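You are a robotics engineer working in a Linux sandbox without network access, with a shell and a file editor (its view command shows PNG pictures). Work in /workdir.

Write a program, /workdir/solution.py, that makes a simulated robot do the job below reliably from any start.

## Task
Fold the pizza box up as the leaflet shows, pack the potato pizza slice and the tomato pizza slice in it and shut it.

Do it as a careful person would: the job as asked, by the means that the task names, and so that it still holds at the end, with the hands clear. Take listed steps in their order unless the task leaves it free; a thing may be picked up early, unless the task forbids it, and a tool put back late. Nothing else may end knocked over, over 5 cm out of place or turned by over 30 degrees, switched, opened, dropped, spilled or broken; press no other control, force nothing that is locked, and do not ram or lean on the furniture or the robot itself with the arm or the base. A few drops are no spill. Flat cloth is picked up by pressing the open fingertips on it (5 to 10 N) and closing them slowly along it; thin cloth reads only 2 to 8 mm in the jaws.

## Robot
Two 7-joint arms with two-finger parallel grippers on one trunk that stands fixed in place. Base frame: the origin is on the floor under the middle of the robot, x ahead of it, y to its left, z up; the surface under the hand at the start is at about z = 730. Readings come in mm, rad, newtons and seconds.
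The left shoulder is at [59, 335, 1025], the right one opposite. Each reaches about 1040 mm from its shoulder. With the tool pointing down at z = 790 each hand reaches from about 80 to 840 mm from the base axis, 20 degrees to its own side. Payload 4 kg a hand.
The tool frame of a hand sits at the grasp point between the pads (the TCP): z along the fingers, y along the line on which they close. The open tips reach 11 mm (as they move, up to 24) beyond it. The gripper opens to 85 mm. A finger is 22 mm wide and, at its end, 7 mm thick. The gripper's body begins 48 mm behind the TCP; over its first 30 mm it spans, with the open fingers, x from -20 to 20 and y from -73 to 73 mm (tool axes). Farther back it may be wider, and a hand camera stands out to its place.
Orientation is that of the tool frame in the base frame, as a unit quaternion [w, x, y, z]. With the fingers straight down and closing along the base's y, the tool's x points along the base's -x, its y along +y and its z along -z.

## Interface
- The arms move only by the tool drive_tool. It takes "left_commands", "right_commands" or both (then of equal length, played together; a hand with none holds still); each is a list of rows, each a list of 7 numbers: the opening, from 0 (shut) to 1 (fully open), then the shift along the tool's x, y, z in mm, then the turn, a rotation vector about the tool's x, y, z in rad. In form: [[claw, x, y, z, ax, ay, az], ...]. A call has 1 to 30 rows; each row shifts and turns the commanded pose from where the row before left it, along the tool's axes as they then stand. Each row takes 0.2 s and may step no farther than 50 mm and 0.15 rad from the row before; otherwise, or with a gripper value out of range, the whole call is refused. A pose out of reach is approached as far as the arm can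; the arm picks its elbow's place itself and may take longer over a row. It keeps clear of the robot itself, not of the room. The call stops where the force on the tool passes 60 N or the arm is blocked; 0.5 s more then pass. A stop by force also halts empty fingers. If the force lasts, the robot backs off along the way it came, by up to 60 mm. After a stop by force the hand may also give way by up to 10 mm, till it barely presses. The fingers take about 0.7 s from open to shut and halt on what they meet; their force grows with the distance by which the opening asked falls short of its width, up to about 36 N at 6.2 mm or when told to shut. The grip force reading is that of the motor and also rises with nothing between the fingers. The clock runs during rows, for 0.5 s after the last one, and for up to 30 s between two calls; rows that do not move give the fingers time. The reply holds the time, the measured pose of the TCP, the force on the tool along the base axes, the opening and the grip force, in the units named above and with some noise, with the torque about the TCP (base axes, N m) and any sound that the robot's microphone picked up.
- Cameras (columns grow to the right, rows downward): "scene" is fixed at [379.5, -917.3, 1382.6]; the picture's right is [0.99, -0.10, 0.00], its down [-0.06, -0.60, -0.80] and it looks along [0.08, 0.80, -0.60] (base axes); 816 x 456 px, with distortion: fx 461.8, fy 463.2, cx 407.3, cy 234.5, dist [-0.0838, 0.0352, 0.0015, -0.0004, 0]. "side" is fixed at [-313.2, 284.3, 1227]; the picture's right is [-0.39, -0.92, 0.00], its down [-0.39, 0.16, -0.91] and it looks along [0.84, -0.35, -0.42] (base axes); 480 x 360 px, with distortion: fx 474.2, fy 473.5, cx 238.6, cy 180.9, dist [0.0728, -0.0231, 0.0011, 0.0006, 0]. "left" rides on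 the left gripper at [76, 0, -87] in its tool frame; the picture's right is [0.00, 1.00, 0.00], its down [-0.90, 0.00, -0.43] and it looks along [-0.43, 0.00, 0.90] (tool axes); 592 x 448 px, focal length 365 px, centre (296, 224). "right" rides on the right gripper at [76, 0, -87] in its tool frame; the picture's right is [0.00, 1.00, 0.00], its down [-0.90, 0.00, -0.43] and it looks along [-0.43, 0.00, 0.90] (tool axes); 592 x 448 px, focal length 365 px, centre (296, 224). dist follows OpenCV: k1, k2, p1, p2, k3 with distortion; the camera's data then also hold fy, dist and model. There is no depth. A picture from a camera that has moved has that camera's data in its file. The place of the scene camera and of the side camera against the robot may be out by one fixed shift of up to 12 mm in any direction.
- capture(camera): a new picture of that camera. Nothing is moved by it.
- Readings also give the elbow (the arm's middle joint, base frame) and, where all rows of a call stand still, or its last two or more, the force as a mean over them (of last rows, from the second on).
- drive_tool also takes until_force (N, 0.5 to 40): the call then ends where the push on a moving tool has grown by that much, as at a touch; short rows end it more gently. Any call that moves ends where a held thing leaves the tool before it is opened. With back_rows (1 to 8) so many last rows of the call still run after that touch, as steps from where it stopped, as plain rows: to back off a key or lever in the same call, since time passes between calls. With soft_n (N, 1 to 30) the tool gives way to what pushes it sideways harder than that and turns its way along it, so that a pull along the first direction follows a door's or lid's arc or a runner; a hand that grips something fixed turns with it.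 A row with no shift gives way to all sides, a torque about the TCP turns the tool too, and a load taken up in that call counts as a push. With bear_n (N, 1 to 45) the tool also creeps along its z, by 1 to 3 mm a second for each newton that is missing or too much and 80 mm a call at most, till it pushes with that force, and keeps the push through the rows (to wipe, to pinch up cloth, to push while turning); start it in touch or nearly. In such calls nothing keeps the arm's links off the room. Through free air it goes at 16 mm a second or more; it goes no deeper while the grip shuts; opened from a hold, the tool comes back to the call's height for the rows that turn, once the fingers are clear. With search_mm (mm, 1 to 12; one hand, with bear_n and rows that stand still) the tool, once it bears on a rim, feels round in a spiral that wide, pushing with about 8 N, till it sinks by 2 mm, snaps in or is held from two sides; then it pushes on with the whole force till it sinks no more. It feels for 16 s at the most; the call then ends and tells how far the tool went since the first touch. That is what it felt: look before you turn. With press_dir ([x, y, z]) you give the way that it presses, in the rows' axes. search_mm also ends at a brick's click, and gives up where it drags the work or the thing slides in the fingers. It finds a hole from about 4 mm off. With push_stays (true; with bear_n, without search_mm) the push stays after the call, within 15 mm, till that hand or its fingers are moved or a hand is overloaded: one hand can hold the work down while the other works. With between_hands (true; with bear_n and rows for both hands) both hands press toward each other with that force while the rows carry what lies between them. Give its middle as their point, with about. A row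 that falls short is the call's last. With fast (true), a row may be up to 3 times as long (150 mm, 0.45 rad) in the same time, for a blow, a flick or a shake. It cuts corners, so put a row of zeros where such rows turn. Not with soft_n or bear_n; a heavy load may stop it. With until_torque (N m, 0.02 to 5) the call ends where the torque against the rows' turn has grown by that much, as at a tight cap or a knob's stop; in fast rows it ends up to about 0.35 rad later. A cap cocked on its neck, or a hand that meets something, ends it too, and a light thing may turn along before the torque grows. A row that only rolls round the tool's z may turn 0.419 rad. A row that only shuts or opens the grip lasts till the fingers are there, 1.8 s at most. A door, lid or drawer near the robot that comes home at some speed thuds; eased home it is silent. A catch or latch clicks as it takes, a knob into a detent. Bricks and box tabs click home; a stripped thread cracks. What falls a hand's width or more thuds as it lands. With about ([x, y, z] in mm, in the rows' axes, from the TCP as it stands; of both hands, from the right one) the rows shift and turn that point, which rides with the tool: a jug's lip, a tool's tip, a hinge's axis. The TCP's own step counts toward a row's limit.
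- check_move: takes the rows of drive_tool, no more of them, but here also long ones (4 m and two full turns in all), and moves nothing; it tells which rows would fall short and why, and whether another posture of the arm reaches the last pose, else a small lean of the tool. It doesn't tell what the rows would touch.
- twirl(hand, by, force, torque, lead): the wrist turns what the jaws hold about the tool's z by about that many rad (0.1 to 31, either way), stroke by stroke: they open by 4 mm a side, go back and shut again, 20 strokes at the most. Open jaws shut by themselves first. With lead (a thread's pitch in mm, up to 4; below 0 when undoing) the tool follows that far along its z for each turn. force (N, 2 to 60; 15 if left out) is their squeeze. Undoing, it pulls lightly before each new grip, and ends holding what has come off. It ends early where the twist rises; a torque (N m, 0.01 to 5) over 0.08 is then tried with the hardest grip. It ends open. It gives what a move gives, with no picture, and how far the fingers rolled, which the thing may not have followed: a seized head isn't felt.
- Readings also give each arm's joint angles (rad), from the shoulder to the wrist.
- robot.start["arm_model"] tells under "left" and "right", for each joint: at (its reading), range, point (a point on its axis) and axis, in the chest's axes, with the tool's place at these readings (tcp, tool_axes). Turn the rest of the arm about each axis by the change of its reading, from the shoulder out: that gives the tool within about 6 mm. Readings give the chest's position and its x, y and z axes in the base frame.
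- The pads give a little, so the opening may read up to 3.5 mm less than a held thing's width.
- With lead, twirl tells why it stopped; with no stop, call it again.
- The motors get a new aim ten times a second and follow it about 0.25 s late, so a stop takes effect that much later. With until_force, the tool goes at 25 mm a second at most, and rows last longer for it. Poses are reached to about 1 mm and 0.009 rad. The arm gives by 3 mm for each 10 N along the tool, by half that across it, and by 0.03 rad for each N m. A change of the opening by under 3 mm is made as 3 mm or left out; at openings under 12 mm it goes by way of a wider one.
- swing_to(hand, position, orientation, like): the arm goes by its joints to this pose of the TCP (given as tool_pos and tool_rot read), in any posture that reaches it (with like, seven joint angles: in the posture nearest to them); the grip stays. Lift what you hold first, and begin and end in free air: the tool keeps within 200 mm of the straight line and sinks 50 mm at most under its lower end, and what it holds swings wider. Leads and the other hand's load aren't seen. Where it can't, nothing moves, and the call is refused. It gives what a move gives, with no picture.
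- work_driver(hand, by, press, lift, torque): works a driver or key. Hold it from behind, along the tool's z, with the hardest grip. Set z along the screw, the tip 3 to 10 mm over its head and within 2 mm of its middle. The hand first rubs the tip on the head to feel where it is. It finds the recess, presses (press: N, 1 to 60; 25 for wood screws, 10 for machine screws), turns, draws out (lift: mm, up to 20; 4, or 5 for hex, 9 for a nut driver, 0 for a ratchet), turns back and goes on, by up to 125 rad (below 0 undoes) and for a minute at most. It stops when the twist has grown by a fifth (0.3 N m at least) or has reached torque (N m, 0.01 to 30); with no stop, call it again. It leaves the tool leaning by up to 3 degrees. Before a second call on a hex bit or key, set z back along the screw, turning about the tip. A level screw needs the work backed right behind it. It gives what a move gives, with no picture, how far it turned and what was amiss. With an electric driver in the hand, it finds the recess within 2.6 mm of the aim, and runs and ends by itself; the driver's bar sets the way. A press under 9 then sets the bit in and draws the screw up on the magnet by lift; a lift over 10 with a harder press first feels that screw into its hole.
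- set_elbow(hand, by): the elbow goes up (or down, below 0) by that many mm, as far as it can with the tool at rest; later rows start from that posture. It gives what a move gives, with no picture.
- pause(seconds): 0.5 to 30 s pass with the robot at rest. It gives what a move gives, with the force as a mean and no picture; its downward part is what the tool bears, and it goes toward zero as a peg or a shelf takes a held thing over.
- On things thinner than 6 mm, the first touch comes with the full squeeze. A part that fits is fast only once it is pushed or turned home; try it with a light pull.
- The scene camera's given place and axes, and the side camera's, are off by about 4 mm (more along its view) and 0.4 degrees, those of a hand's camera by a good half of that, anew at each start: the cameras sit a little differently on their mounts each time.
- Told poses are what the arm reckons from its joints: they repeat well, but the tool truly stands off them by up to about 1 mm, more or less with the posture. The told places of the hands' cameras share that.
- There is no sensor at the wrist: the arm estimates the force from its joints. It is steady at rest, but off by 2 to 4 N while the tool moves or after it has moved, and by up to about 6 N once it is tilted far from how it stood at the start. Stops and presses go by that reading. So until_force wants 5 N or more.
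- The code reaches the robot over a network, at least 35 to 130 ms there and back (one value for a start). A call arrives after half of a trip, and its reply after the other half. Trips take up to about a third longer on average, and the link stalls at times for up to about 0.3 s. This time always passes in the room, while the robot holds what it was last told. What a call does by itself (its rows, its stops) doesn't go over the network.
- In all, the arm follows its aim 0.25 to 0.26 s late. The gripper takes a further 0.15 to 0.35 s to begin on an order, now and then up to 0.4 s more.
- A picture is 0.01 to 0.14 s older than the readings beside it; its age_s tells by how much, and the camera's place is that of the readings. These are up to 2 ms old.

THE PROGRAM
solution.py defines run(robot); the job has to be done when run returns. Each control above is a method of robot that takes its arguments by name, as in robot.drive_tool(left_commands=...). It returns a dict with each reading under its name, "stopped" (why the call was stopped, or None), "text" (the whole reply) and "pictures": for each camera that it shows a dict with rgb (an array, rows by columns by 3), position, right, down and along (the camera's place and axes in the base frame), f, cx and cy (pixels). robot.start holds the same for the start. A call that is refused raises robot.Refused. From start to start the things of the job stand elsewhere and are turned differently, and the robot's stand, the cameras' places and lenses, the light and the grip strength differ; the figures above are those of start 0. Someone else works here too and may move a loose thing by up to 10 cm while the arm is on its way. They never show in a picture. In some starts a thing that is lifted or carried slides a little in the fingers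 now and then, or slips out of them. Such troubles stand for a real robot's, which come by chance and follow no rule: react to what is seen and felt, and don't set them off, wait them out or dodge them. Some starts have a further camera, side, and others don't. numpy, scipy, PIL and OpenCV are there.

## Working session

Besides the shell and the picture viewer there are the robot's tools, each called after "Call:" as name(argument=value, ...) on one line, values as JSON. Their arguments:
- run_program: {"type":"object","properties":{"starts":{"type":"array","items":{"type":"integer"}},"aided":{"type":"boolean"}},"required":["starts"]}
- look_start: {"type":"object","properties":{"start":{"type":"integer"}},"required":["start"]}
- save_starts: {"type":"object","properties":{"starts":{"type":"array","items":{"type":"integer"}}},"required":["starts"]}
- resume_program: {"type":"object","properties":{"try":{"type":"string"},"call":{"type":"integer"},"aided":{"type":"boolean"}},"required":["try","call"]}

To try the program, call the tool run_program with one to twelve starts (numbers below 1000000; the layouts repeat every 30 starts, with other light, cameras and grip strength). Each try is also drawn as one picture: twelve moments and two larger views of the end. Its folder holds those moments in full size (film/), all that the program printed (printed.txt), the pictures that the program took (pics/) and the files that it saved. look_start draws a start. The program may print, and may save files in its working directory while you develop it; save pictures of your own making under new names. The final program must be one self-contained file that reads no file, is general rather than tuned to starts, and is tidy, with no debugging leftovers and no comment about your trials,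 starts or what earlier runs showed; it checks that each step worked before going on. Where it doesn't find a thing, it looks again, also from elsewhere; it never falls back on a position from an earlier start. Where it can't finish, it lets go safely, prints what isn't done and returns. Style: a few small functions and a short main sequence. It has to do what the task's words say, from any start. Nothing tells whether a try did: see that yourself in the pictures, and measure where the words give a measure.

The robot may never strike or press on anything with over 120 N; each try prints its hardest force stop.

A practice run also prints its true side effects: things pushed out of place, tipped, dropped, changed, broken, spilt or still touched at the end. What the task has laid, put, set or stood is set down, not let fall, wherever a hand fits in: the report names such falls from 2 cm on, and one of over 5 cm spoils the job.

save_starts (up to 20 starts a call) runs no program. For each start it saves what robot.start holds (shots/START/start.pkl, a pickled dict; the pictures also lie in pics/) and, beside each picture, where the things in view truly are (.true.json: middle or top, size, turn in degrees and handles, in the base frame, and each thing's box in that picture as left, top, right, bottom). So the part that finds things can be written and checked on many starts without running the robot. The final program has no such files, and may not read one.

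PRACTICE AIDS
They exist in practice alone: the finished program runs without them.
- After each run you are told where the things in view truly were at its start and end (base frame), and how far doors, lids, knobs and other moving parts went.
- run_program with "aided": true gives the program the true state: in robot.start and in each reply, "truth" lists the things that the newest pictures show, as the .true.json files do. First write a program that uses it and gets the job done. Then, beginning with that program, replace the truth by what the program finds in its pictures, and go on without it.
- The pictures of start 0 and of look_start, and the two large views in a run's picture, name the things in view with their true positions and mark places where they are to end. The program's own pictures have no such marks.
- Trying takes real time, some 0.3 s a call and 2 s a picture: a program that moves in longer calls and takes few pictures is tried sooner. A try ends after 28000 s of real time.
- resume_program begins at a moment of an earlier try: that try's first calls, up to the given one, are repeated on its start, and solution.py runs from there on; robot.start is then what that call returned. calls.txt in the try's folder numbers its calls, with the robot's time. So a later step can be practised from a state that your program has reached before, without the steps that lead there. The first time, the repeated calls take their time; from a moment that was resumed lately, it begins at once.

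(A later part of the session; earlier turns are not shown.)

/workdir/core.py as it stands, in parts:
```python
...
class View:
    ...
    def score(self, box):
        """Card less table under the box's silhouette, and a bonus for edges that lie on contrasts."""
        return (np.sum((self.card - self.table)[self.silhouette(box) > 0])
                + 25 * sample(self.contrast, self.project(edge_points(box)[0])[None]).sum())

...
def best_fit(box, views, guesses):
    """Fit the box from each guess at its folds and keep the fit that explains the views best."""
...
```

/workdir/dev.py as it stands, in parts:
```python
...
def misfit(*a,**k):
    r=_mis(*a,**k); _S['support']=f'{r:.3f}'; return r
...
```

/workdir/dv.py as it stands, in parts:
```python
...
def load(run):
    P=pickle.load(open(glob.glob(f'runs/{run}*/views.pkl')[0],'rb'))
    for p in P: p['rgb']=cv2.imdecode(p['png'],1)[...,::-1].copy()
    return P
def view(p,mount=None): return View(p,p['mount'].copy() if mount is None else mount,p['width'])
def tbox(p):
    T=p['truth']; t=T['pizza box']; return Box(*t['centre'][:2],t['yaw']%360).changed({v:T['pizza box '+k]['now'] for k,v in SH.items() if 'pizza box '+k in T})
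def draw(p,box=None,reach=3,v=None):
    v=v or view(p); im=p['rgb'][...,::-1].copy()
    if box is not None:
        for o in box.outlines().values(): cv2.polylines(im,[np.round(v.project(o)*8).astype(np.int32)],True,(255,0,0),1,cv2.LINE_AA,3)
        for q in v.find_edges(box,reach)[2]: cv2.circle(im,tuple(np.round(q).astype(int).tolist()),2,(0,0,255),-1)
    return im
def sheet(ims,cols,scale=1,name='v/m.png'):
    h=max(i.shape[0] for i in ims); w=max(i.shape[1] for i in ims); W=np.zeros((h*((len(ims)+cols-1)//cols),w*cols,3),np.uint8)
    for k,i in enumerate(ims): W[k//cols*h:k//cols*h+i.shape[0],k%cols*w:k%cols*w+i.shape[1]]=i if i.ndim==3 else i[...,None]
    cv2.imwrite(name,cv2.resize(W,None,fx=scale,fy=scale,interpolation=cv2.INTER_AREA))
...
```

```bash
cd /workdir; ./sm 066 | grep -v '^END' | sed -E 's/raise_s lift_wa pry lift_wa/side/g; s/crease_ lift_wa pry lift_wa crease_/crease/; s/raise_f roll_in seat_ta \(click, click\)/front/; s/raise_b pry raise_b/back/; s/: the force on the tool passed its limit at 60 N \(the readings are from after//g; s/<[0-9]+> //g; s/(f0\.[0-9]+):[-0-9,]+/\1/g' | cut -c1-700
```

```text
## runs/066_start62 
sweeps slide slide slide side side fold_ea fold_ea crease raise_f roll_in seat_ta !h (click, click) slide back fold_wi fold_wi fold_fl f0.69 pick f0.53 h0.71 h0.60 set_dow h0.62 f0.68 f1.02:-2,-1,-2,1 pick f1.02:-2,-1,-2,1 !h h0.80 !h h0.77:slid6 set_dow h0.64:slid6 f1.01:-0,-1,-5,3 lower_l tuck_fl !h !h shut_li {0,-0,-0 flap=67/85} 
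## runs/066_start65 
sweeps slide slide slide side raise_s lift_wa !!stopped in row 9 (left hand) pry back_of side fold_ea fold_ea crease raise_f roll_in !h !h seat_ta (click, click) slide slide back fold_wi fold_wi fold_fl f0.79 pick f0.56 !h h0.64 h0.57 set_dow h0.56 f0.68 f0.70 pick f0.93 h0.78 h0.70 set_dow h0.61 f0.97 lower_l tuck_fl shut_li {-0,-0,0 lid=81/95 flap=59/85} 
## runs/066_start69 Stopped: a wing of the lid is not folded. Not done: fold the lid, pack the potato slice, pack the tomato slice, shut the box.
sweeps slide sweeps slide slide side raise_s lift_wa !!stopped in row 9 (left hand) pry back_of raise_s lift_wa !!stopped in row 9 (left hand) pry back_of side fold_ea fold_ea crease front slide slide back fold_wi fold_wi J7 {1,0,-0 w+=0/87} fold_wi {-0,0,0 w+=0/87} fold_wi {1,-0,0 w+=35/70} fold_wi !h {0,-0,-0 flap=-6/-25 w+=35/85} back_of 
## runs/066_start71 
sweeps slide slide slide side side fold_ea fold_ea crease front slide slide back fold_wi fold_wi fold_fl f0.63 pick f0.60 !h h0.73 h0.67 set_dow h0.62 f0.66 f0.80 pick f0.91 h0.79 h0.76 set_dow h0.72 f1.00:0,2,-5,2 lower_l tuck_fl shut_li {-0,-0,-1 flap=-16/86} 
## runs/066_start75 
sweeps slide slide side side fold_ea fold_ea crease front slide back fold_wi fold_wi J7 fold_fl f0.59 pick f0.44 !h !h h0.66 h0.55 set_dow h0.57 f0.68 f1.03:0,1,-2,-1 pick f0.96 !h h0.74 h0.72 set_dow h0.60 f0.99 lower_l tuck_fl !h shut_li 
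## runs/066_start76 
sweeps slide slide slide side side fold_ea fold_ea crease front slide back fold_wi fold_wi J7 fold_fl f0.59 pick f0.42 h0.74 h0.59 set_dow h0.58 f0.62 f0.89 pick f0.92 h0.80 h0.76 set_dow h0.70 f0.97 lower_l tuck_fl !h shut_li {1,-0,-0 flap=68/85} 
## runs/066_start77 
sweeps slide slide side side side fold_ea fold_ea crease raise_f roll_in !h seat_ta (click, click) slide slide back fold_wi fold_wi J7 fold_fl f0.62 pick f0.42 f0.60 pick f0.45 h0.77 h0.73 set_dow h0.67 f0.63 f0.95 pick f0.91 h0.76 h0.78 set_dow h0.66 f0.96 lower_l tuck_fl !h shut_li 
## runs/066_start78 Stopped: a slice does not stay in the box. Not done: pack the potato slice, pack the tomato slice, shut the box.
sweeps slide slide side side fold_ea fold_ea crease front slide slide back fold_wi fold_wi fold_fl f0.64 pick f0.40 f0.64 pick f0.39 f0.63 pick f0.39 f0.64 pick f0.41 f0.65 pick f0.41 f0.62 pick f0.41 back_of 
## runs/066_start79 
sweeps slide slide side side fold_ea fold_ea !h crease front slide back fold_wi fold_wi J7 fold_fl f0.79 pick f0.58 h0.70 h0.62 set_dow h0.55 f0.76 f0.84 pick f0.94 h0.80 h0.66 set_dow h0.58 f0.98 lower_l tuck_fl !h shut_li {0,-1,-0 lid=85/95 flap=68/85} 
## runs/066_start80 
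sweeps slide slide slide side side fold_ea fold_ea crease raise_f !h roll_in !h seat_ta (click, click) slide slide back fold_wi fold_wi fold_fl f0.62 pick f0.52 h0.82 h0.56 set_dow h0.58 f0.70 f1.04:3,1,-2,1 pick f1.00:1,2,-2,1 h0.83 h0.81 set_dow h0.74 f1.02:-0,0,-5,0 lower_l tuck_fl !h shut_li {1,-0,0 flap=67/85} 
## runs/066_start81 Stopped: a slice does not stay in the box. Not done: pack the potato slice, pack the tomato slice, shut the box.
sweeps slide slide side side fold_ea fold_ea crease front slide slide back fold_wi fold_wi fold_fl f0.46 pick f0.40 f0.52 pick f0.41 f0.51 pick f0.41 f0.48 pick f0.37 f0.44 pick f0.39 f0.46 pick f0.39 back_of 
## runs/066_start82 
sweeps slide slide side side fold_ea fold_ea crease front slide slide back fold_wi fold_wi fold_fl f0.63 pick f0.53 h0.78 h0.66 set_dow h0.68 f0.70 f0.92 pick f0.97 h0.80 h0.75 set_dow h0.72 f0.96 lower_l tuck_fl !h shut_li 
```

```bash
cd /workdir && for s in 65 69 77; do echo "#### $s"; awk '/== calibrate/{f=1} /fold_ears/{f=0} f' runs/066_start$s/log.txt | grep -E "press|stopped|pry:|anchor:9|== |lift_wall:2" | cut -c1-110 | sed 's/the force on the tool passed.*//' | head -34; done; grep -n -A14 "^def anchor" runs/056_start44/solution.py;  grep -n -A10 "def press" runs/056_start44/solution.py; cat runs/066_start69/calls.txt | sed -n 80,90p
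```

```text
#### 65
== calibrate call 48 pic 20 real 183 at 444,-250,172 mis 0.003 err 0,1,0 :: j7 -2.1 -1.6
[83] anchor:9 R(-0,25,9) e(-0,-0,7) F(7,0,17) | 0,1,0
   press right F(3,0,39)
[90] lift_wall:2 L(159,26,4) | 0,1,0
[92] pry:5 L(148,26,1) e(13,1,2) F(16,-4,8) | 0,1,0
[93] pry:6 L(148,26,1) e(13,1,-2) F(15,-2,2) | 0,1,0
[97] pry:8 L(132,26,37) e(12,1,2) F(15,-4,8) | 0,1,0 s+=47
== inspect call 63 pic 22 real 258 at 441,-251,172 mis 0.008 err -0,0,0 :: s+=74/73 e++=0/-5 e+-=0/-5 j7 -2.2 
[114] anchor:9 L(0,-24,10) e(0,1,7) F(2,-2,9) | -0,0,0
   press left F(-7,7,31)
[126] lift_wall:2 R(-156,-25,4) | -5,4,0
   ! stopped in row 9 (left hand): 
[129] pry:5 R(-150,-24,1) | 0,4,-1
== inspect call 76 pic 24 real 332 at 440,-255,171 mis 0.008 err 0,0,-0 :: s+=74/73 e++=0/-5 e+-=0/-5 j7 -2.2 
[147] anchor:9 L(-1,-25,10) e(-1,0,8) F(1,-4,11) | 0,1,-0
   press left F(-6,6,31)
[159] lift_wall:2 R(-156,-25,4) | -4,4,-0
[161] pry:5 R(-149,-23,1) e(-11,2,3) F(-17,0,1) | -2,6,-0
[162] pry:6 R(-149,-22,5) e(-11,3,2) F(-18,0,-1) | -2,6,-1 s-=5
[166] pry:8 R(-128,-23,41) e(-6,2,3) F(-8,2,6) | -2,6,-1 s-=56
== inspect call 93 pic 26 real 425 at 442,-258,170 mis 0.013 err -0,1,-0 :: s+=74/73 e++=0/-5 e+-=0/-5 s-=74/7
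[188] anchor:9 L(0,-30,9) e(0,0,7) F(1,-1,10) | -0,1,-0
   press left F(-5,9,26)
#### 69
== calibrate call 66 pic 30 real 283 at 524,-251,186 mis 0.002 err 0,2,-1 :: j7 -2.3 -1.4
[131] anchor:9 R(-0,25,9) e(-0,-0,7) F(1,0,15) | 0,2,-1
   press right F(3,-1,39)
[138] lift_wall:2 L(157,26,3) | 0,2,-1
[140] pry:5 L(148,25,-0) e(13,1,1) F(12,-5,5) | 0,2,-1
[141] pry:6 L(148,25,0) e(13,1,-2) F(11,-2,-0) | 0,2,-1
[146] pry:8 L(119,25,36) | -1,2,0 s+=6
== inspect call 81 pic 32 real 360 at 519,-252,186 mis 0.002 err 1,1,-0 :: s+=73/72 j7 -2.4 -1.5
[162] anchor:9 L(-0,-24,9) e(-0,1,7) F(1,-2,9) | -0,2,-0
   press left F(-8,7,32)
[174] lift_wall:2 R(-158,-26,4) | -2,6,-0
   ! stopped in row 9 (left hand): 
[177] pry:5 R(-147,-22,1) | 1,7,-0
== inspect call 94 pic 34 real 430 at 518,-258,186 mis 0.002 err 0,1,0 :: s+=73/72 j7 -2.4 -1.5
[196] anchor:9 L(-1,-25,8) e(-1,0,6) F(1,-3,10) | -1,1,0
   press left F(-6,8,32)
[207] lift_wall:2 R(-157,-24,4) | -3,6,0
   ! stopped in row 9 (left hand): 
[210] pry:5 R(-148,-25,0) | 0,7,-1
== inspect call 107 pic 36 real 492 at 519,-263,186 mis 0.002 err 0,2,-1 :: s+=73/72 j7 -2.4 -1.4
[229] anchor:9 L(-1,-24,9) e(-1,1,7) F(-0,-3,10) | -1,2,-1
   press left F(-8,8,31)
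[241] lift_wall:2 R(-157,-26,4) | -3,6,-1
[243] pry:5 R(-148,-22,2) e(-10,3,3) F(-19,-1,-0) | -0,8,-1
[244] pry:6 R(-147,-22,5) e(-9,3,2) F(-18,1,-1) | -0,8,-1 s-=5
[248] pry:8 R(-127,-22,42) e(-4,3,3) F(-10,1,3) | -0,8,-1 s-=55
== inspect call 124 pic 38 real 580 at 521,-266,185 mis 0.002 err -0,2,-0 :: s+=73/72 s-=73/72 j7 -2.4 -1.4
[269] anchor:9 L(-1,-30,8) e(-1,0,6) F(1,-2,9) | -0,2,-0
   press left F(-4,8,26)
#### 77
== calibrate call 40 pic 18 real 134 at 423,-80,172 mis 0.002 err -0,1,-0 :: j7 -1.9 -2.0
[60] anchor:9 R(0,25,9) e(0,0,7) F(3,4,20) | -0,1,-0
   press right F(4,-4,38)
[67] lift_wall:2 L(159,25,4) | 1,1,-0
[69] pry:5 L(148,25,1) e(13,0,2) F(23,-2,11) | 1,1,-0
[70] pry:6 L(148,25,1) e(13,0,-2) F(21,0,2) | -0,1,-0
[75] pry:8 L(121,25,36) | -3,0,-0
== inspect call 55 pic 20 real 203 at 422,-81,172 mis 0.002 err 0,0,0 :: j7 -2.0 -2.1
[91] anchor:9 R(0,25,9) e(0,-0,7) F(-1,1,18) | 0,0,0
   press right F(4,-4,40)
[98] lift_wall:2 L(158,26,4) | 0,0,0
[100] pry:5 L(148,25,1) e(13,0,2) F(21,-2,11) | 0,0,0
[101] pry:6 L(148,25,1) e(13,0,-2) F(19,0,3) | 0,0,0
[105] pry:8 L(131,25,38) e(10,-0,2) F(17,-2,9) | -1,0,0 s+=48
== inspect call 70 pic 22 real 273 at 419,-81,172 mis 0.016 err 0,0,0 :: s+=74/74 e++=0/-6 e+-=0/-6 j7 -2.0 -2
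[120] anchor:9 L(0,-26,9) e(0,-1,7) F(4,-3,19) | 0,0,0
   press left F(-9,7,30)
[133] lift_wall:2 R(-157,-26,4) | -0,1,0
[135] pry:5 R(-147,-24,0) e(-9,1,2) F(-15,-0,1) | 1,1,0
[136] pry:6 R(-147,-24,4) e(-9,1,1) F(-15,0,-1) | 1,1,0 s-=4
[140] pry:8 R(-127,-24,41) e(-5,1,3) F(-7,3,5) | 1,2,0 s-=54
== inspect call 87 pic 24 real 362 at 419,-82,172 mis 0.017 err 0,-0,0 :: s+=74/74 e++=0/-6 e+-=0/-6 s-=74/73 
[163] anchor:9 L(0,-30,9) e(1,-0,7) F(6,-1,16) | -0,1,0
   press left F(-7,4,26)
646:def anchor(hands, box, hand, y, lean=30, force=26, brace=(0, 0, 0)):
647-    """Hold the floor down with one hand's shut fingers, leant away from the other hand.
648-
649-    brace is a shift that sets the arm against the push that is to come.
650-    """
651-    def at(up):
652-        return box.at((0, y, up), leant(hand, lean))
653-
654-    hands.travel({hand: [at(90), at(13)]})
655-    hands.move({hand: [at(2)]}, 5)
656-    hands.press(hand, force, box.frame()[1] @ brace)
657-
658-
659-def edge_finger(box, hinge, outward, azimuth):
660-    """Waypoints for the side of the shut fingers, by its distance out from a hinge and its height."""
478:    def press(self, hand, force, shift=(0, 0, 0)):
479-        """Bear down with the shut fingers, and go on doing so until this hand is moved."""
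480-        axes = self.aim[hand][1]
481-        rows = [[0.0, *(vec(*shift) @ axes).tolist(), 0.0, 0.0, 0.0]] + [[0.0] * 7] * 5
482-        self.note(self.robot.drive_tool(**{hand + "_commands": rows}, bear_n=force, push_stays=True,
483-                                        press_dir=(-Z @ axes).tolist()))
484-        self.sync(hand, loaded=True)
485-        self.pressing.add(hand)
486-
487-    def look(self, hand):
488-        picture = self.robot.capture(camera=hand)["pictures"][hand]
80 157.4 s capture
81 157.6 s capture
82 160.3 s drive_tool
83 161.5 s drive_tool
84 163.4 s drive_tool
85 170.8 s drive_tool
86 172.5 s drive_tool
87 174.1 s drive_tool
88 176.6 s drive_tool
89 179.6 s drive_tool
90 183.3 s drive_tool
```

```bash
cd /workdir && grep "== inspect" runs/066_start69/log.txt | tail -8 | sed -E 's/ (s|e)[-+]+=[-0-9/]+//g; s/front=\S+ top=\S+ inner=\S+//' | cut -c1-170; cat > t19.py <<'P'
from dv import *
import re
P=load('066_start69')
n=[int(m.group(1)) for m in re.finditer(r'== inspect call \d+ pic (\d+)',open('runs/066_start69/log.txt').read())][-4]
ims=[]
for p in P[n-2:n]:
    ims+=[draw(p,tbox(p)),np.dstack([view(p).table*120,view(p).table*255,view(p).card*255]).astype(np.uint8)]
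sheet(ims,2,1)
b=tbox(P[n-1]); V=[view(p) for p in P[n-2:n]]
for a in (87,70,35,0):
    t=best_fit(b,V,[{('wing',1):a}]); print(a,round(t['wing',1]),[round(v.score(t)) for v in V],misfit(t,V))
P
python3 t19.py
```

```text
== inspect call 205 pic 48 real 981 at 495,-215,175 mis 0.004 err 0,0,-0 ::  j7 -2.0 -1.7
== inspect call 213 pic 50 real 1001 at 491,-203,172 mis 0.004 err -0,-0,0 ::  j7 -2.0 -1.7
== inspect call 231 pic 52 real 1107 at 493,-206,172 mis 0.004 err 0,1,-0 ::  back=39/38 lid=15/15 j7 -2.0 -1.6
== inspect call 244 pic 54 real 1194 at 493,-209,172 mis 0.004 err -0,0,-0 ::  back=37/38 lid=12/11 flap=-23/-25 w-=88/87 j7 -2.0 -1.6
== inspect call 257 pic 56 real 1281 at 494,-211,172 mis 0.004 err 1,0,-0 ::  back=38/38 lid=11/11 flap=-23/-25 w+=0/87 w-=88/87 j7 -2.0 -1.6
== inspect call 270 pic 58 real 1372 at 496,-211,173 mis 0.004 err -0,0,0 ::  back=32/29 lid=10/12 flap=-21/-25 w+=0/87 w-=88/87 j7 -2.0 -1.6
== inspect call 283 pic 60 real 1463 at 497,-210,174 mis 0.004 err 1,-0,0 ::  back=29/28 lid=10/11 flap=-21/-25 w+=35/70 w-=88/87 j7 -2.0 -1.7
== inspect call 297 pic 62 real 1549 at 498,-209,174 mis 0.004 err 0,-0,-0 ::  back=25/23 lid=9/11 flap=-6/-25 w+=35/85 w-=88/87 j7 -2.1 -1.6
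87 88 [28055, 50127] 0.003885003885003885
70 70 [28052, 50186] 0.003870468326667527
35 35 [28048, 50446] 0.0038639876352395673
0 0 [28045, 50811] 0.003855545559696697
```

View /workdir/v/m.png

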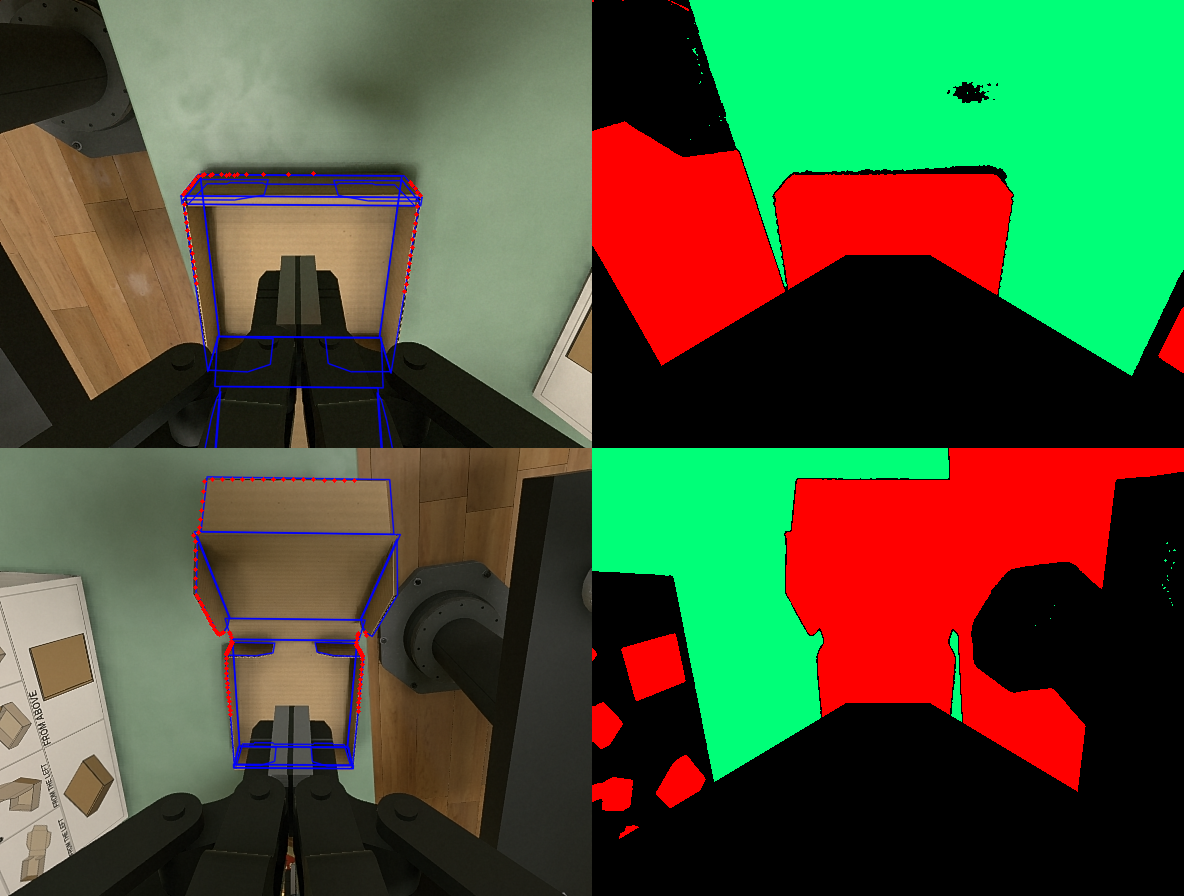

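```bash
cd /workdir && wc -l src/*.py && cat src/a_base.py src/b_vision.py
```

```text
  155 src/a_base.py
  230 src/b_vision.py
  161 src/c2_look.py
  122 src/c_motion.py
  310 src/d_steps.py
  230 src/e_slices.py
   99 src/f_main.py
 1307 total
"""Fold the pizza box, pack both slices and shut it.

Lengths are in mm and angles in degrees. The box frame lies on the table under the
middle of the box's floor: y points from the front wall to the lid, z points up.
"""
import re
from contextlib import suppress
from functools import partial
from itertools import chain

import cv2
import numpy as np
from scipy.spatial.transform import Rotation

TABLE = 730.0
L, R = "left", "right"
END = {L: -1, R: 1}  # the end of the box, as a sign of its y, at which each hand works
OTHER = {L: R, R: L}
X, Y, Z = np.eye(3)


class Trouble(Exception):
    """A step did not work and could not be put right."""


class Blocked(Trouble):
    """A move was stopped on its way."""


# ---------------------------------------------------------------- geometry

def vec(*values):
    return np.array(values, float)


def cs(angle):
    return vec(np.cos(np.radians(angle)), np.sin(np.radians(angle)))


def turn(axis, angle):
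    return Rotation.from_rotvec(np.radians(angle) * np.asarray(axis, float)).as_matrix()


def wrap(angle, period=360.0):
    return (angle + period / 2) % period - period / 2


def pointing(z, x):
    """Tool axes with the fingers along z and the camera's side toward x."""
    z = z / np.linalg.norm(z)
    y = np.cross(z, x)
    y /= np.linalg.norm(y)
    return np.column_stack([np.cross(y, z), y, z])


def upright(azimuth, to_y=0.0, to_x=0.0):
    """Fingers down with the camera toward azimuth, then the wrist leant toward +y and +x."""
    return turn(Y, to_x) @ turn(X, -to_y) @ pointing(-Z, vec(*cs(azimuth), 0))


def azimuth_of(axes):
    """The azimuth of tool axes, once they are set upright by the shortest turn."""
    return np.degrees(np.arctan2(axes[1, 0] + axes[0, 1], axes[0, 0] - axes[1, 1]))


def leant(hand, angle=0.0):
    """Fingers down, with camera and wrist toward the hand's own end of the box."""
    return upright(90 * END[hand], END[hand] * angle)


def tip_reach(width):
    """How far the fingertips stand beyond the TCP at this opening."""
    return np.sqrt(57.5 ** 2 - (width / 2 - 5.7) ** 2) - 33.7


# ---------------------------------------------------------------- the box's model

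CARD = 2.6


def both_halves(half):
    return half + [(-x, y) for x, y in reversed(half)]


def blank_panels():
    """name: (parent, a point of the crease, outward direction, outline), all in the flat blank."""
    panels = {
        "floor": (None, (0, 0), (1, 0), both_halves([(86.5, -91.5), (86.5, 91.5)])),
        "front": ("floor", (0, -91.5), (0, -1), both_halves([(88.5, -91.5), (88.5, -141.5)])),
        "top": ("front", (0, -141.5), (0, -1), both_halves([(88.5, -141.5), (88.5, -148)])),
        "inner": ("top", (0, -148), (0, -1), both_halves(
            [(84, -148), (80.7, -195.8), (64, -195.8), (62, -198.8), (33, -198.8), (31, -195.8)])),
        "back": ("floor", (0, 91.5), (0, 1), both_halves([(88.5, 91.5), (88.5, 142)])),
        "lid": ("back", (0, 142), (0, 1), both_halves([(83, 142), (83, 315)])),
        "flap": ("lid", (0, 315), (0, 1), both_halves([(77.7, 315), (65.6, 357)])),
    }
    for sx in (1, -1):
        def mirrored(outline, sy=1):
            return [(sx * x, sy * y) for x, y in outline]
        panels["side", sx] = ("floor", (sx * 86.5, 0), (sx, 0), mirrored(
            [(86.5, -88.3), (136.5, -88.3), (136.5, 88.3), (86.5, 88.3)]))
        panels["wing", sx] = ("lid", (sx * 82, 0), (sx, 0), mirrored(
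            [(82, 147), (96, 152.5), (111, 170), (124, 194), (124, 292), (82, 309)]))
        for sy in (1, -1):
            panels["ear", sx, sy] = (("side", sx), (0, sy * 88.3), (0, sy), mirrored(
                [(89.7, 88.3), (134.7, 88.3), (134.7, 126), (124.5, 147), (89.7, 147)], sy))
    return panels


PANELS = blank_panels()


class Box:
    """Where the box lies and how far each of its creases is folded."""

    def __init__(self, x, y, yaw):
        self.state = {"x": x, "y": y, "yaw": yaw, **dict.fromkeys(PANELS, 0.0)}

    def __getitem__(self, key):
        return self.state[key]

    def changed(self, changes):
        other = Box(0, 0, 0)
        other.state = {**self.state, **changes}
        return other

    def moved(self, x, y, yaw):
        return self.changed({"x": x, "y": y, "yaw": yaw})

    def place(self):
        return vec(self["x"], self["y"], self["yaw"])

    def frame(self):
        return vec(self["x"], self["y"], TABLE), turn(Z, self["yaw"])

    def at(self, tip, axes, width=0.0, offset=(0, 0, 0)):
        """The waypoint that puts the fingertips, shifted by offset (tool axes), at a box point."""
        origin, frame = self.frame()
        axes = frame @ axes
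        return origin + frame @ vec(*tip) - axes @ (vec(*offset) + tip_reach(width) * Z), axes, width

    def placements(self):
        """For each panel the (shift, rotation) that takes its flat points into the base frame."""
        origin, axes = self.frame()
        placed = {None: (origin + CARD / 2 * Z, axes)}
        for name, (parent, point, outward, _) in PANELS.items():
            shift, axes = placed[parent]
            folded = axes @ turn(np.cross(vec(*outward, 0), Z), self[name])
            placed[name] = (shift + (axes - folded) @ vec(*point, 0), folded)
        return placed

    def outlines(self):
        placed = self.placements()
        return {name: placed[name][0] + np.array(panel[3]) @ placed[name][1][:, :2].T
                for name, panel in PANELS.items()}


# ---------------------------------------------------------------- vision

def edge_samples(spacing=7.0):
    """Points along all panels' edges: panel number, flat point and flat direction of the edge."""
    rows = []
    for number, panel in enumerate(PANELS.values()):
        outline = np.array(panel[3], float)
        for a, b in zip(outline, np.roll(outline, -1, axis=0)):
            length = np.linalg.norm(b - a)
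            count = int(length // spacing)
            for t in (np.arange(count) + 0.5) / max(count, 1):
                rows.append((number, *(a + t * (b - a)), *((b - a) / length)))
    rows = np.array(rows)
    return rows[:, 0].astype(int), rows[:, 1:3], rows[:, 3:]


EDGE_PANEL, EDGE_POINT, EDGE_ALONG = edge_samples()


def edge_points(box):
    """The edge samples in the base frame, with their edges' directions and panels' normals."""
    placed = box.placements()
    shift = np.array([placed[name][0] for name in PANELS])[EDGE_PANEL]
    axes = np.array([placed[name][1] for name in PANELS])[EDGE_PANEL]
    return (shift + np.einsum("nij,nj->ni", axes[:, :, :2], EDGE_POINT),
            np.einsum("nij,nj->ni", axes[:, :, :2], EDGE_ALONG), axes[:, :, 2])


def sample(image, pixels):
    pixels = pixels.astype(np.float32)
    return cv2.remap(image, pixels[..., 0], pixels[..., 1], cv2.INTER_LINEAR)


class View:
    """A picture from a hand's camera, its pixels sorted into table and card by their colour."""

    def __init__(self, picture, mount, opening):
        self.mount = mount
        self.position = np.array(picture["position"], float)
        self.axes = np.column_stack([picture[key] for key in ("right", "down", "along")])
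        self.focal, self.centre = picture["f"], vec(picture["cx"], picture["cy"]) - 0.5
        rgb = cv2.GaussianBlur(picture["rgb"].astype(np.float32), (0, 0), 0.8) + 1
        rows, columns = np.indices(rgb.shape[:2])
        across = np.abs(columns - self.centre[0])
        beside = np.maximum(0, across - 42 - 1.6 * opening)
        self.clear = ((rows < self.centre[1] + 0.085 * self.focal + 0.6 * beside)
                      | (across < 1.4 * opening - 10))
        lit = self.clear & (rgb.max(axis=2) > 35)
        red, blue = np.log(rgb[..., 0] / rgb[..., 1]), np.log(rgb[..., 2] / rgb[..., 1])
        green = lit & (red < -0.04) & (blue < -0.08)
        self.red = (red - (np.median(red[green]) if green.any() else -0.14)) / 0.335
        self.blue = blue - (np.median(blue[green]) if green.any() else -0.23)
        self.green = rgb[..., 1]
        slope = np.hypot(*np.gradient(np.log(self.green)))
        self.contrast = cv2.dilate(np.minimum(slope / 0.06, 1) * self.clear, np.ones((3, 3)))
        self.table = (lit & (self.red < 0.28) & (np.abs(self.blue) < 0.13)).astype(np.float32)
        self.card = (lit & (self.red > 0.7) & (self.red < 1.9)).astype(np.float32)

    def camera(self, mount=None):
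        """The camera's place and axes; mount holds its own shift and turn and its arm's offset."""
        mount = self.mount if mount is None else mount
        return (self.position + self.axes @ mount[:3] + vec(*mount[6:], 0),
                self.axes @ turn(mount[3:6], 1))

    def project(self, points, mount=None):
        position, axes = self.camera(mount)
        local = (points - position) @ axes
        return self.centre + self.focal * local[..., :2] / np.maximum(local[..., 2:], 5)

    def silhouette(self, box):
        mask = np.zeros(self.clear.shape, np.uint8)
        for outline in box.outlines().values():
            cv2.fillPoly(mask, [np.round(self.project(outline) * 8).astype(np.int32)], 1, shift=3)
        return mask

    def score(self, box):
        """Card less table under the box's silhouette, and a bonus for edges that lie on contrasts."""
        return (np.sum((self.card - self.table)[self.silhouette(box) > 0])
                + 25 * sample(self.contrast, self.project(edge_points(box)[0])[None]).sum())

    def rim(self, box):
        """Of the silhouette's rim over the table: how many pixels speak against it and for it."""
        extent, table = np.zeros(self.clear.shape, np.uint8), cv2.erode(self.table, np.ones((9, 9)))
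        if table.any():
            cv2.fillConvexPoly(extent, cv2.convexHull(cv2.findNonZero(table)), 1)
        mask = self.silhouette(box)
        inside = cv2.erode(mask, np.ones((7, 7))) > cv2.erode(mask, np.ones((15, 15)))
        outside = cv2.dilate(mask, np.ones((15, 15))) > cv2.dilate(mask, np.ones((7, 7)))
        card = self.card * extent
        return vec(self.table[inside].sum() + card[outside].sum(),
                   self.table[outside].sum() + card[inside].sum())

    def find_edges(self, box, reach):
        """For the silhouette's samples: numbers, outward normals and where card meets table."""
        points, along, normal = edge_points(box)
        pixels = self.project(points)
        out = (self.project(points + along) - pixels) @ [[0, 1], [-1, 0]]
        out /= np.linalg.norm(out, axis=1, keepdims=True) + 1e-9
        mask = self.silhouette(box).astype(np.float32)
        steps = vec(-5, -2.5, 2.5, 5)[:, None, None]
        covered = sample(mask, pixels + steps * out) > 0.2
        before, after = covered[:2].any(axis=0), covered[2:].any(axis=0)
        out[after] *= -1
        index = np.flatnonzero(before != after)
        if not len(index):
            return index, out[index], pixels[index]
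        pixels, out = pixels[index], out[index]
        skin = np.abs(np.sum((self.project(points + normal * CARD / 2)[index] - pixels) * out, 1))
        pixels = pixels + skin[:, None] * out
        offsets = np.arange(-reach - 3, reach + 4.0)
        line = pixels[:, None] + offsets[:, None] * out[:, None]
        red, card, table = (sample(image, line) for image in (self.red, self.card, self.table))
        inner, outer = red[:, 3:-4], red[:, 4:-3]
        crossing = (inner >= 0.5) & (outer < 0.5) & (card[:, 1:-6] > 0.5) & (table[:, 6:-1] > 0.5)
        place = offsets[3:-4] + (inner - 0.5) / np.maximum(inner - outer, 1e-6)
        place = np.where(crossing, place, np.inf)
        place = place[np.arange(len(index)), np.abs(place).argmin(axis=1)]
        found = np.isfinite(place)
        place = (place - skin)[found]
        return index[found], out[found], pixels[found] + place[:, None] * out[found]


def misfit(box, views):
    wrong, right = sum(view.rim(box) for view in views) + (30, 0)
    return wrong / (wrong + right)


def fit_box(box, views, spread, reaches=(20, 12, 8, 5, 3, 3), calibrate=False):
    """Fit the named parts of the box's state to its silhouettes in the views.

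    spread tells for each of them how far off it may be. With calibrate, the cameras' mounts
    are fitted too.
    """
    keys = list(spread)
    mounts = list({id(view.mount): view.mount for view in views}.values()) if calibrate else []
    scale = vec(*spread.values(), *[2.3, 2.3, 2.3, 0.25, 0.25, 0.25, 1.2, 1.2] * len(mounts))
    prior = vec(*[box[key] for key in keys], *[0] * 8 * len(mounts))
    values = np.concatenate([prior[:len(keys)], *mounts])

    def unpack(values):
        fitted = values[len(keys):].reshape(-1, 8)
        return box.changed(dict(zip(keys, values))), {id(m): f for m, f in zip(mounts, fitted)}

    def misses(values):
        trial, fitted = unpack(values)
        points = edge_points(trial)[0]
        return np.concatenate([
            np.sum((view.project(points[index], fitted.get(id(view.mount))) - edge) * out, axis=1)
            for view, (index, out, edge) in zip(views, edges)])

    for reach in reaches:
        edges = [view.find_edges(unpack(values)[0], reach) for view in views]
        miss = misses(values)
        slope = np.column_stack([(misses(values + 0.01 * step) - miss) / 0.01
                                 for step in np.diag(scale)])
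        change = np.zeros(len(values))
        for _ in range(6):
            weight = 0.3 / (1 + ((miss + slope @ change) / (0.25 * reach)) ** 2)
            change = -np.linalg.solve(slope.T * weight @ slope + np.eye(len(values)),
                                      slope.T * weight @ miss + (values - prior) / scale)
        values = values + change * scale
        for mount in mounts:
            mount[:] = unpack(values)[1][id(mount)]
    return unpack(values)[0]


def best_fit(box, views, guesses):
    """Fit the box from each guess at its folds and keep the fit that explains the views best."""
    def fitted(guess):
        trial = box.changed(guess)
        folds = {name: 6 for name in PANELS if trial[name] or name in guess}
        return fit_box(trial, views, {"x": 6, "y": 6, "yaw": 3, **folds})

    def merit(trial):
        return edge_points(trial)[0][:, 2].min() > TABLE - 10, sum(view.score(trial) for view in views)

    return max(map(fitted, guesses), key=merit)


CELL = 4.0
MAP_CORNER = vec(100, -900)
MAP_SIZE = (250, 400)


def map_cells(points):
    """Base-frame points as (column, row) of the table's map."""
    return ((points[..., :2] - MAP_CORNER) / CELL)[..., ::-1]


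def table_map(views):
    """The table from above: where any view shows bare table, and where the views show card."""
    rows, columns = np.indices(MAP_SIZE) * CELL
    points = np.dstack([rows + MAP_CORNER[0], columns + MAP_CORNER[1], np.full(MAP_SIZE, TABLE)])
    table, card, seen = np.zeros((3, *MAP_SIZE), np.float32)
    for view in views:
        pixels = view.project(points)
        table += sample(view.table, pixels) > 0.9
        card += sample(view.card, pixels)
        seen += sample(view.clear.astype(np.float32), pixels)
    bare = cv2.morphologyEx((table > 0).astype(np.uint8), cv2.MORPH_OPEN, np.ones((2, 2)))
    return bare, card / np.maximum(seen, 1) * (1 - bare)


def footprint(box, margin=0.0):
    """The cells of the table's map that the low parts of the box cover."""
    mask = np.zeros(MAP_SIZE, np.uint8)
    for outline in box.outlines().values():
        if outline[:, 2].max() < TABLE + 70:
            cv2.fillPoly(mask, [np.round(map_cells(outline) * 8).astype(np.int32)], 1, shift=3)
    return cv2.distanceTransform(1 - mask, cv2.DIST_L2, 3) * CELL <= margin


def find_box(box, views, turns=range(-48, 49, 4)):
    """Search the table for the box, folded as it is and turned by one of these angles."""
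    bare, card = table_map(views)
    half = 100
    places = []
    for yaw in box["yaw"] + np.array(turns):
        trial = box.moved(*(MAP_CORNER + half * CELL), yaw)
        inside, near = (footprint(trial, margin)[:2 * half + 1, :2 * half + 1].astype(np.float32)
                        for margin in (0, 24))
        score = (cv2.filter2D(card - 2.0 * bare, -1, inside / inside.sum())
                 + cv2.filter2D(bare.astype(np.float32), -1, (near - inside) / (near - inside).sum()))
        cell = np.unravel_index(score.argmax(), MAP_SIZE)
        places.append((score.max(), *(MAP_CORNER + CELL * vec(*cell)), yaw))
    found = [fit_box(box.moved(*place[1:]), views, {"x": 10, "y": 10, "yaw": 5})
             for place in sorted(places)[-3:]]
    return min(found, key=partial(misfit, views=views))
```

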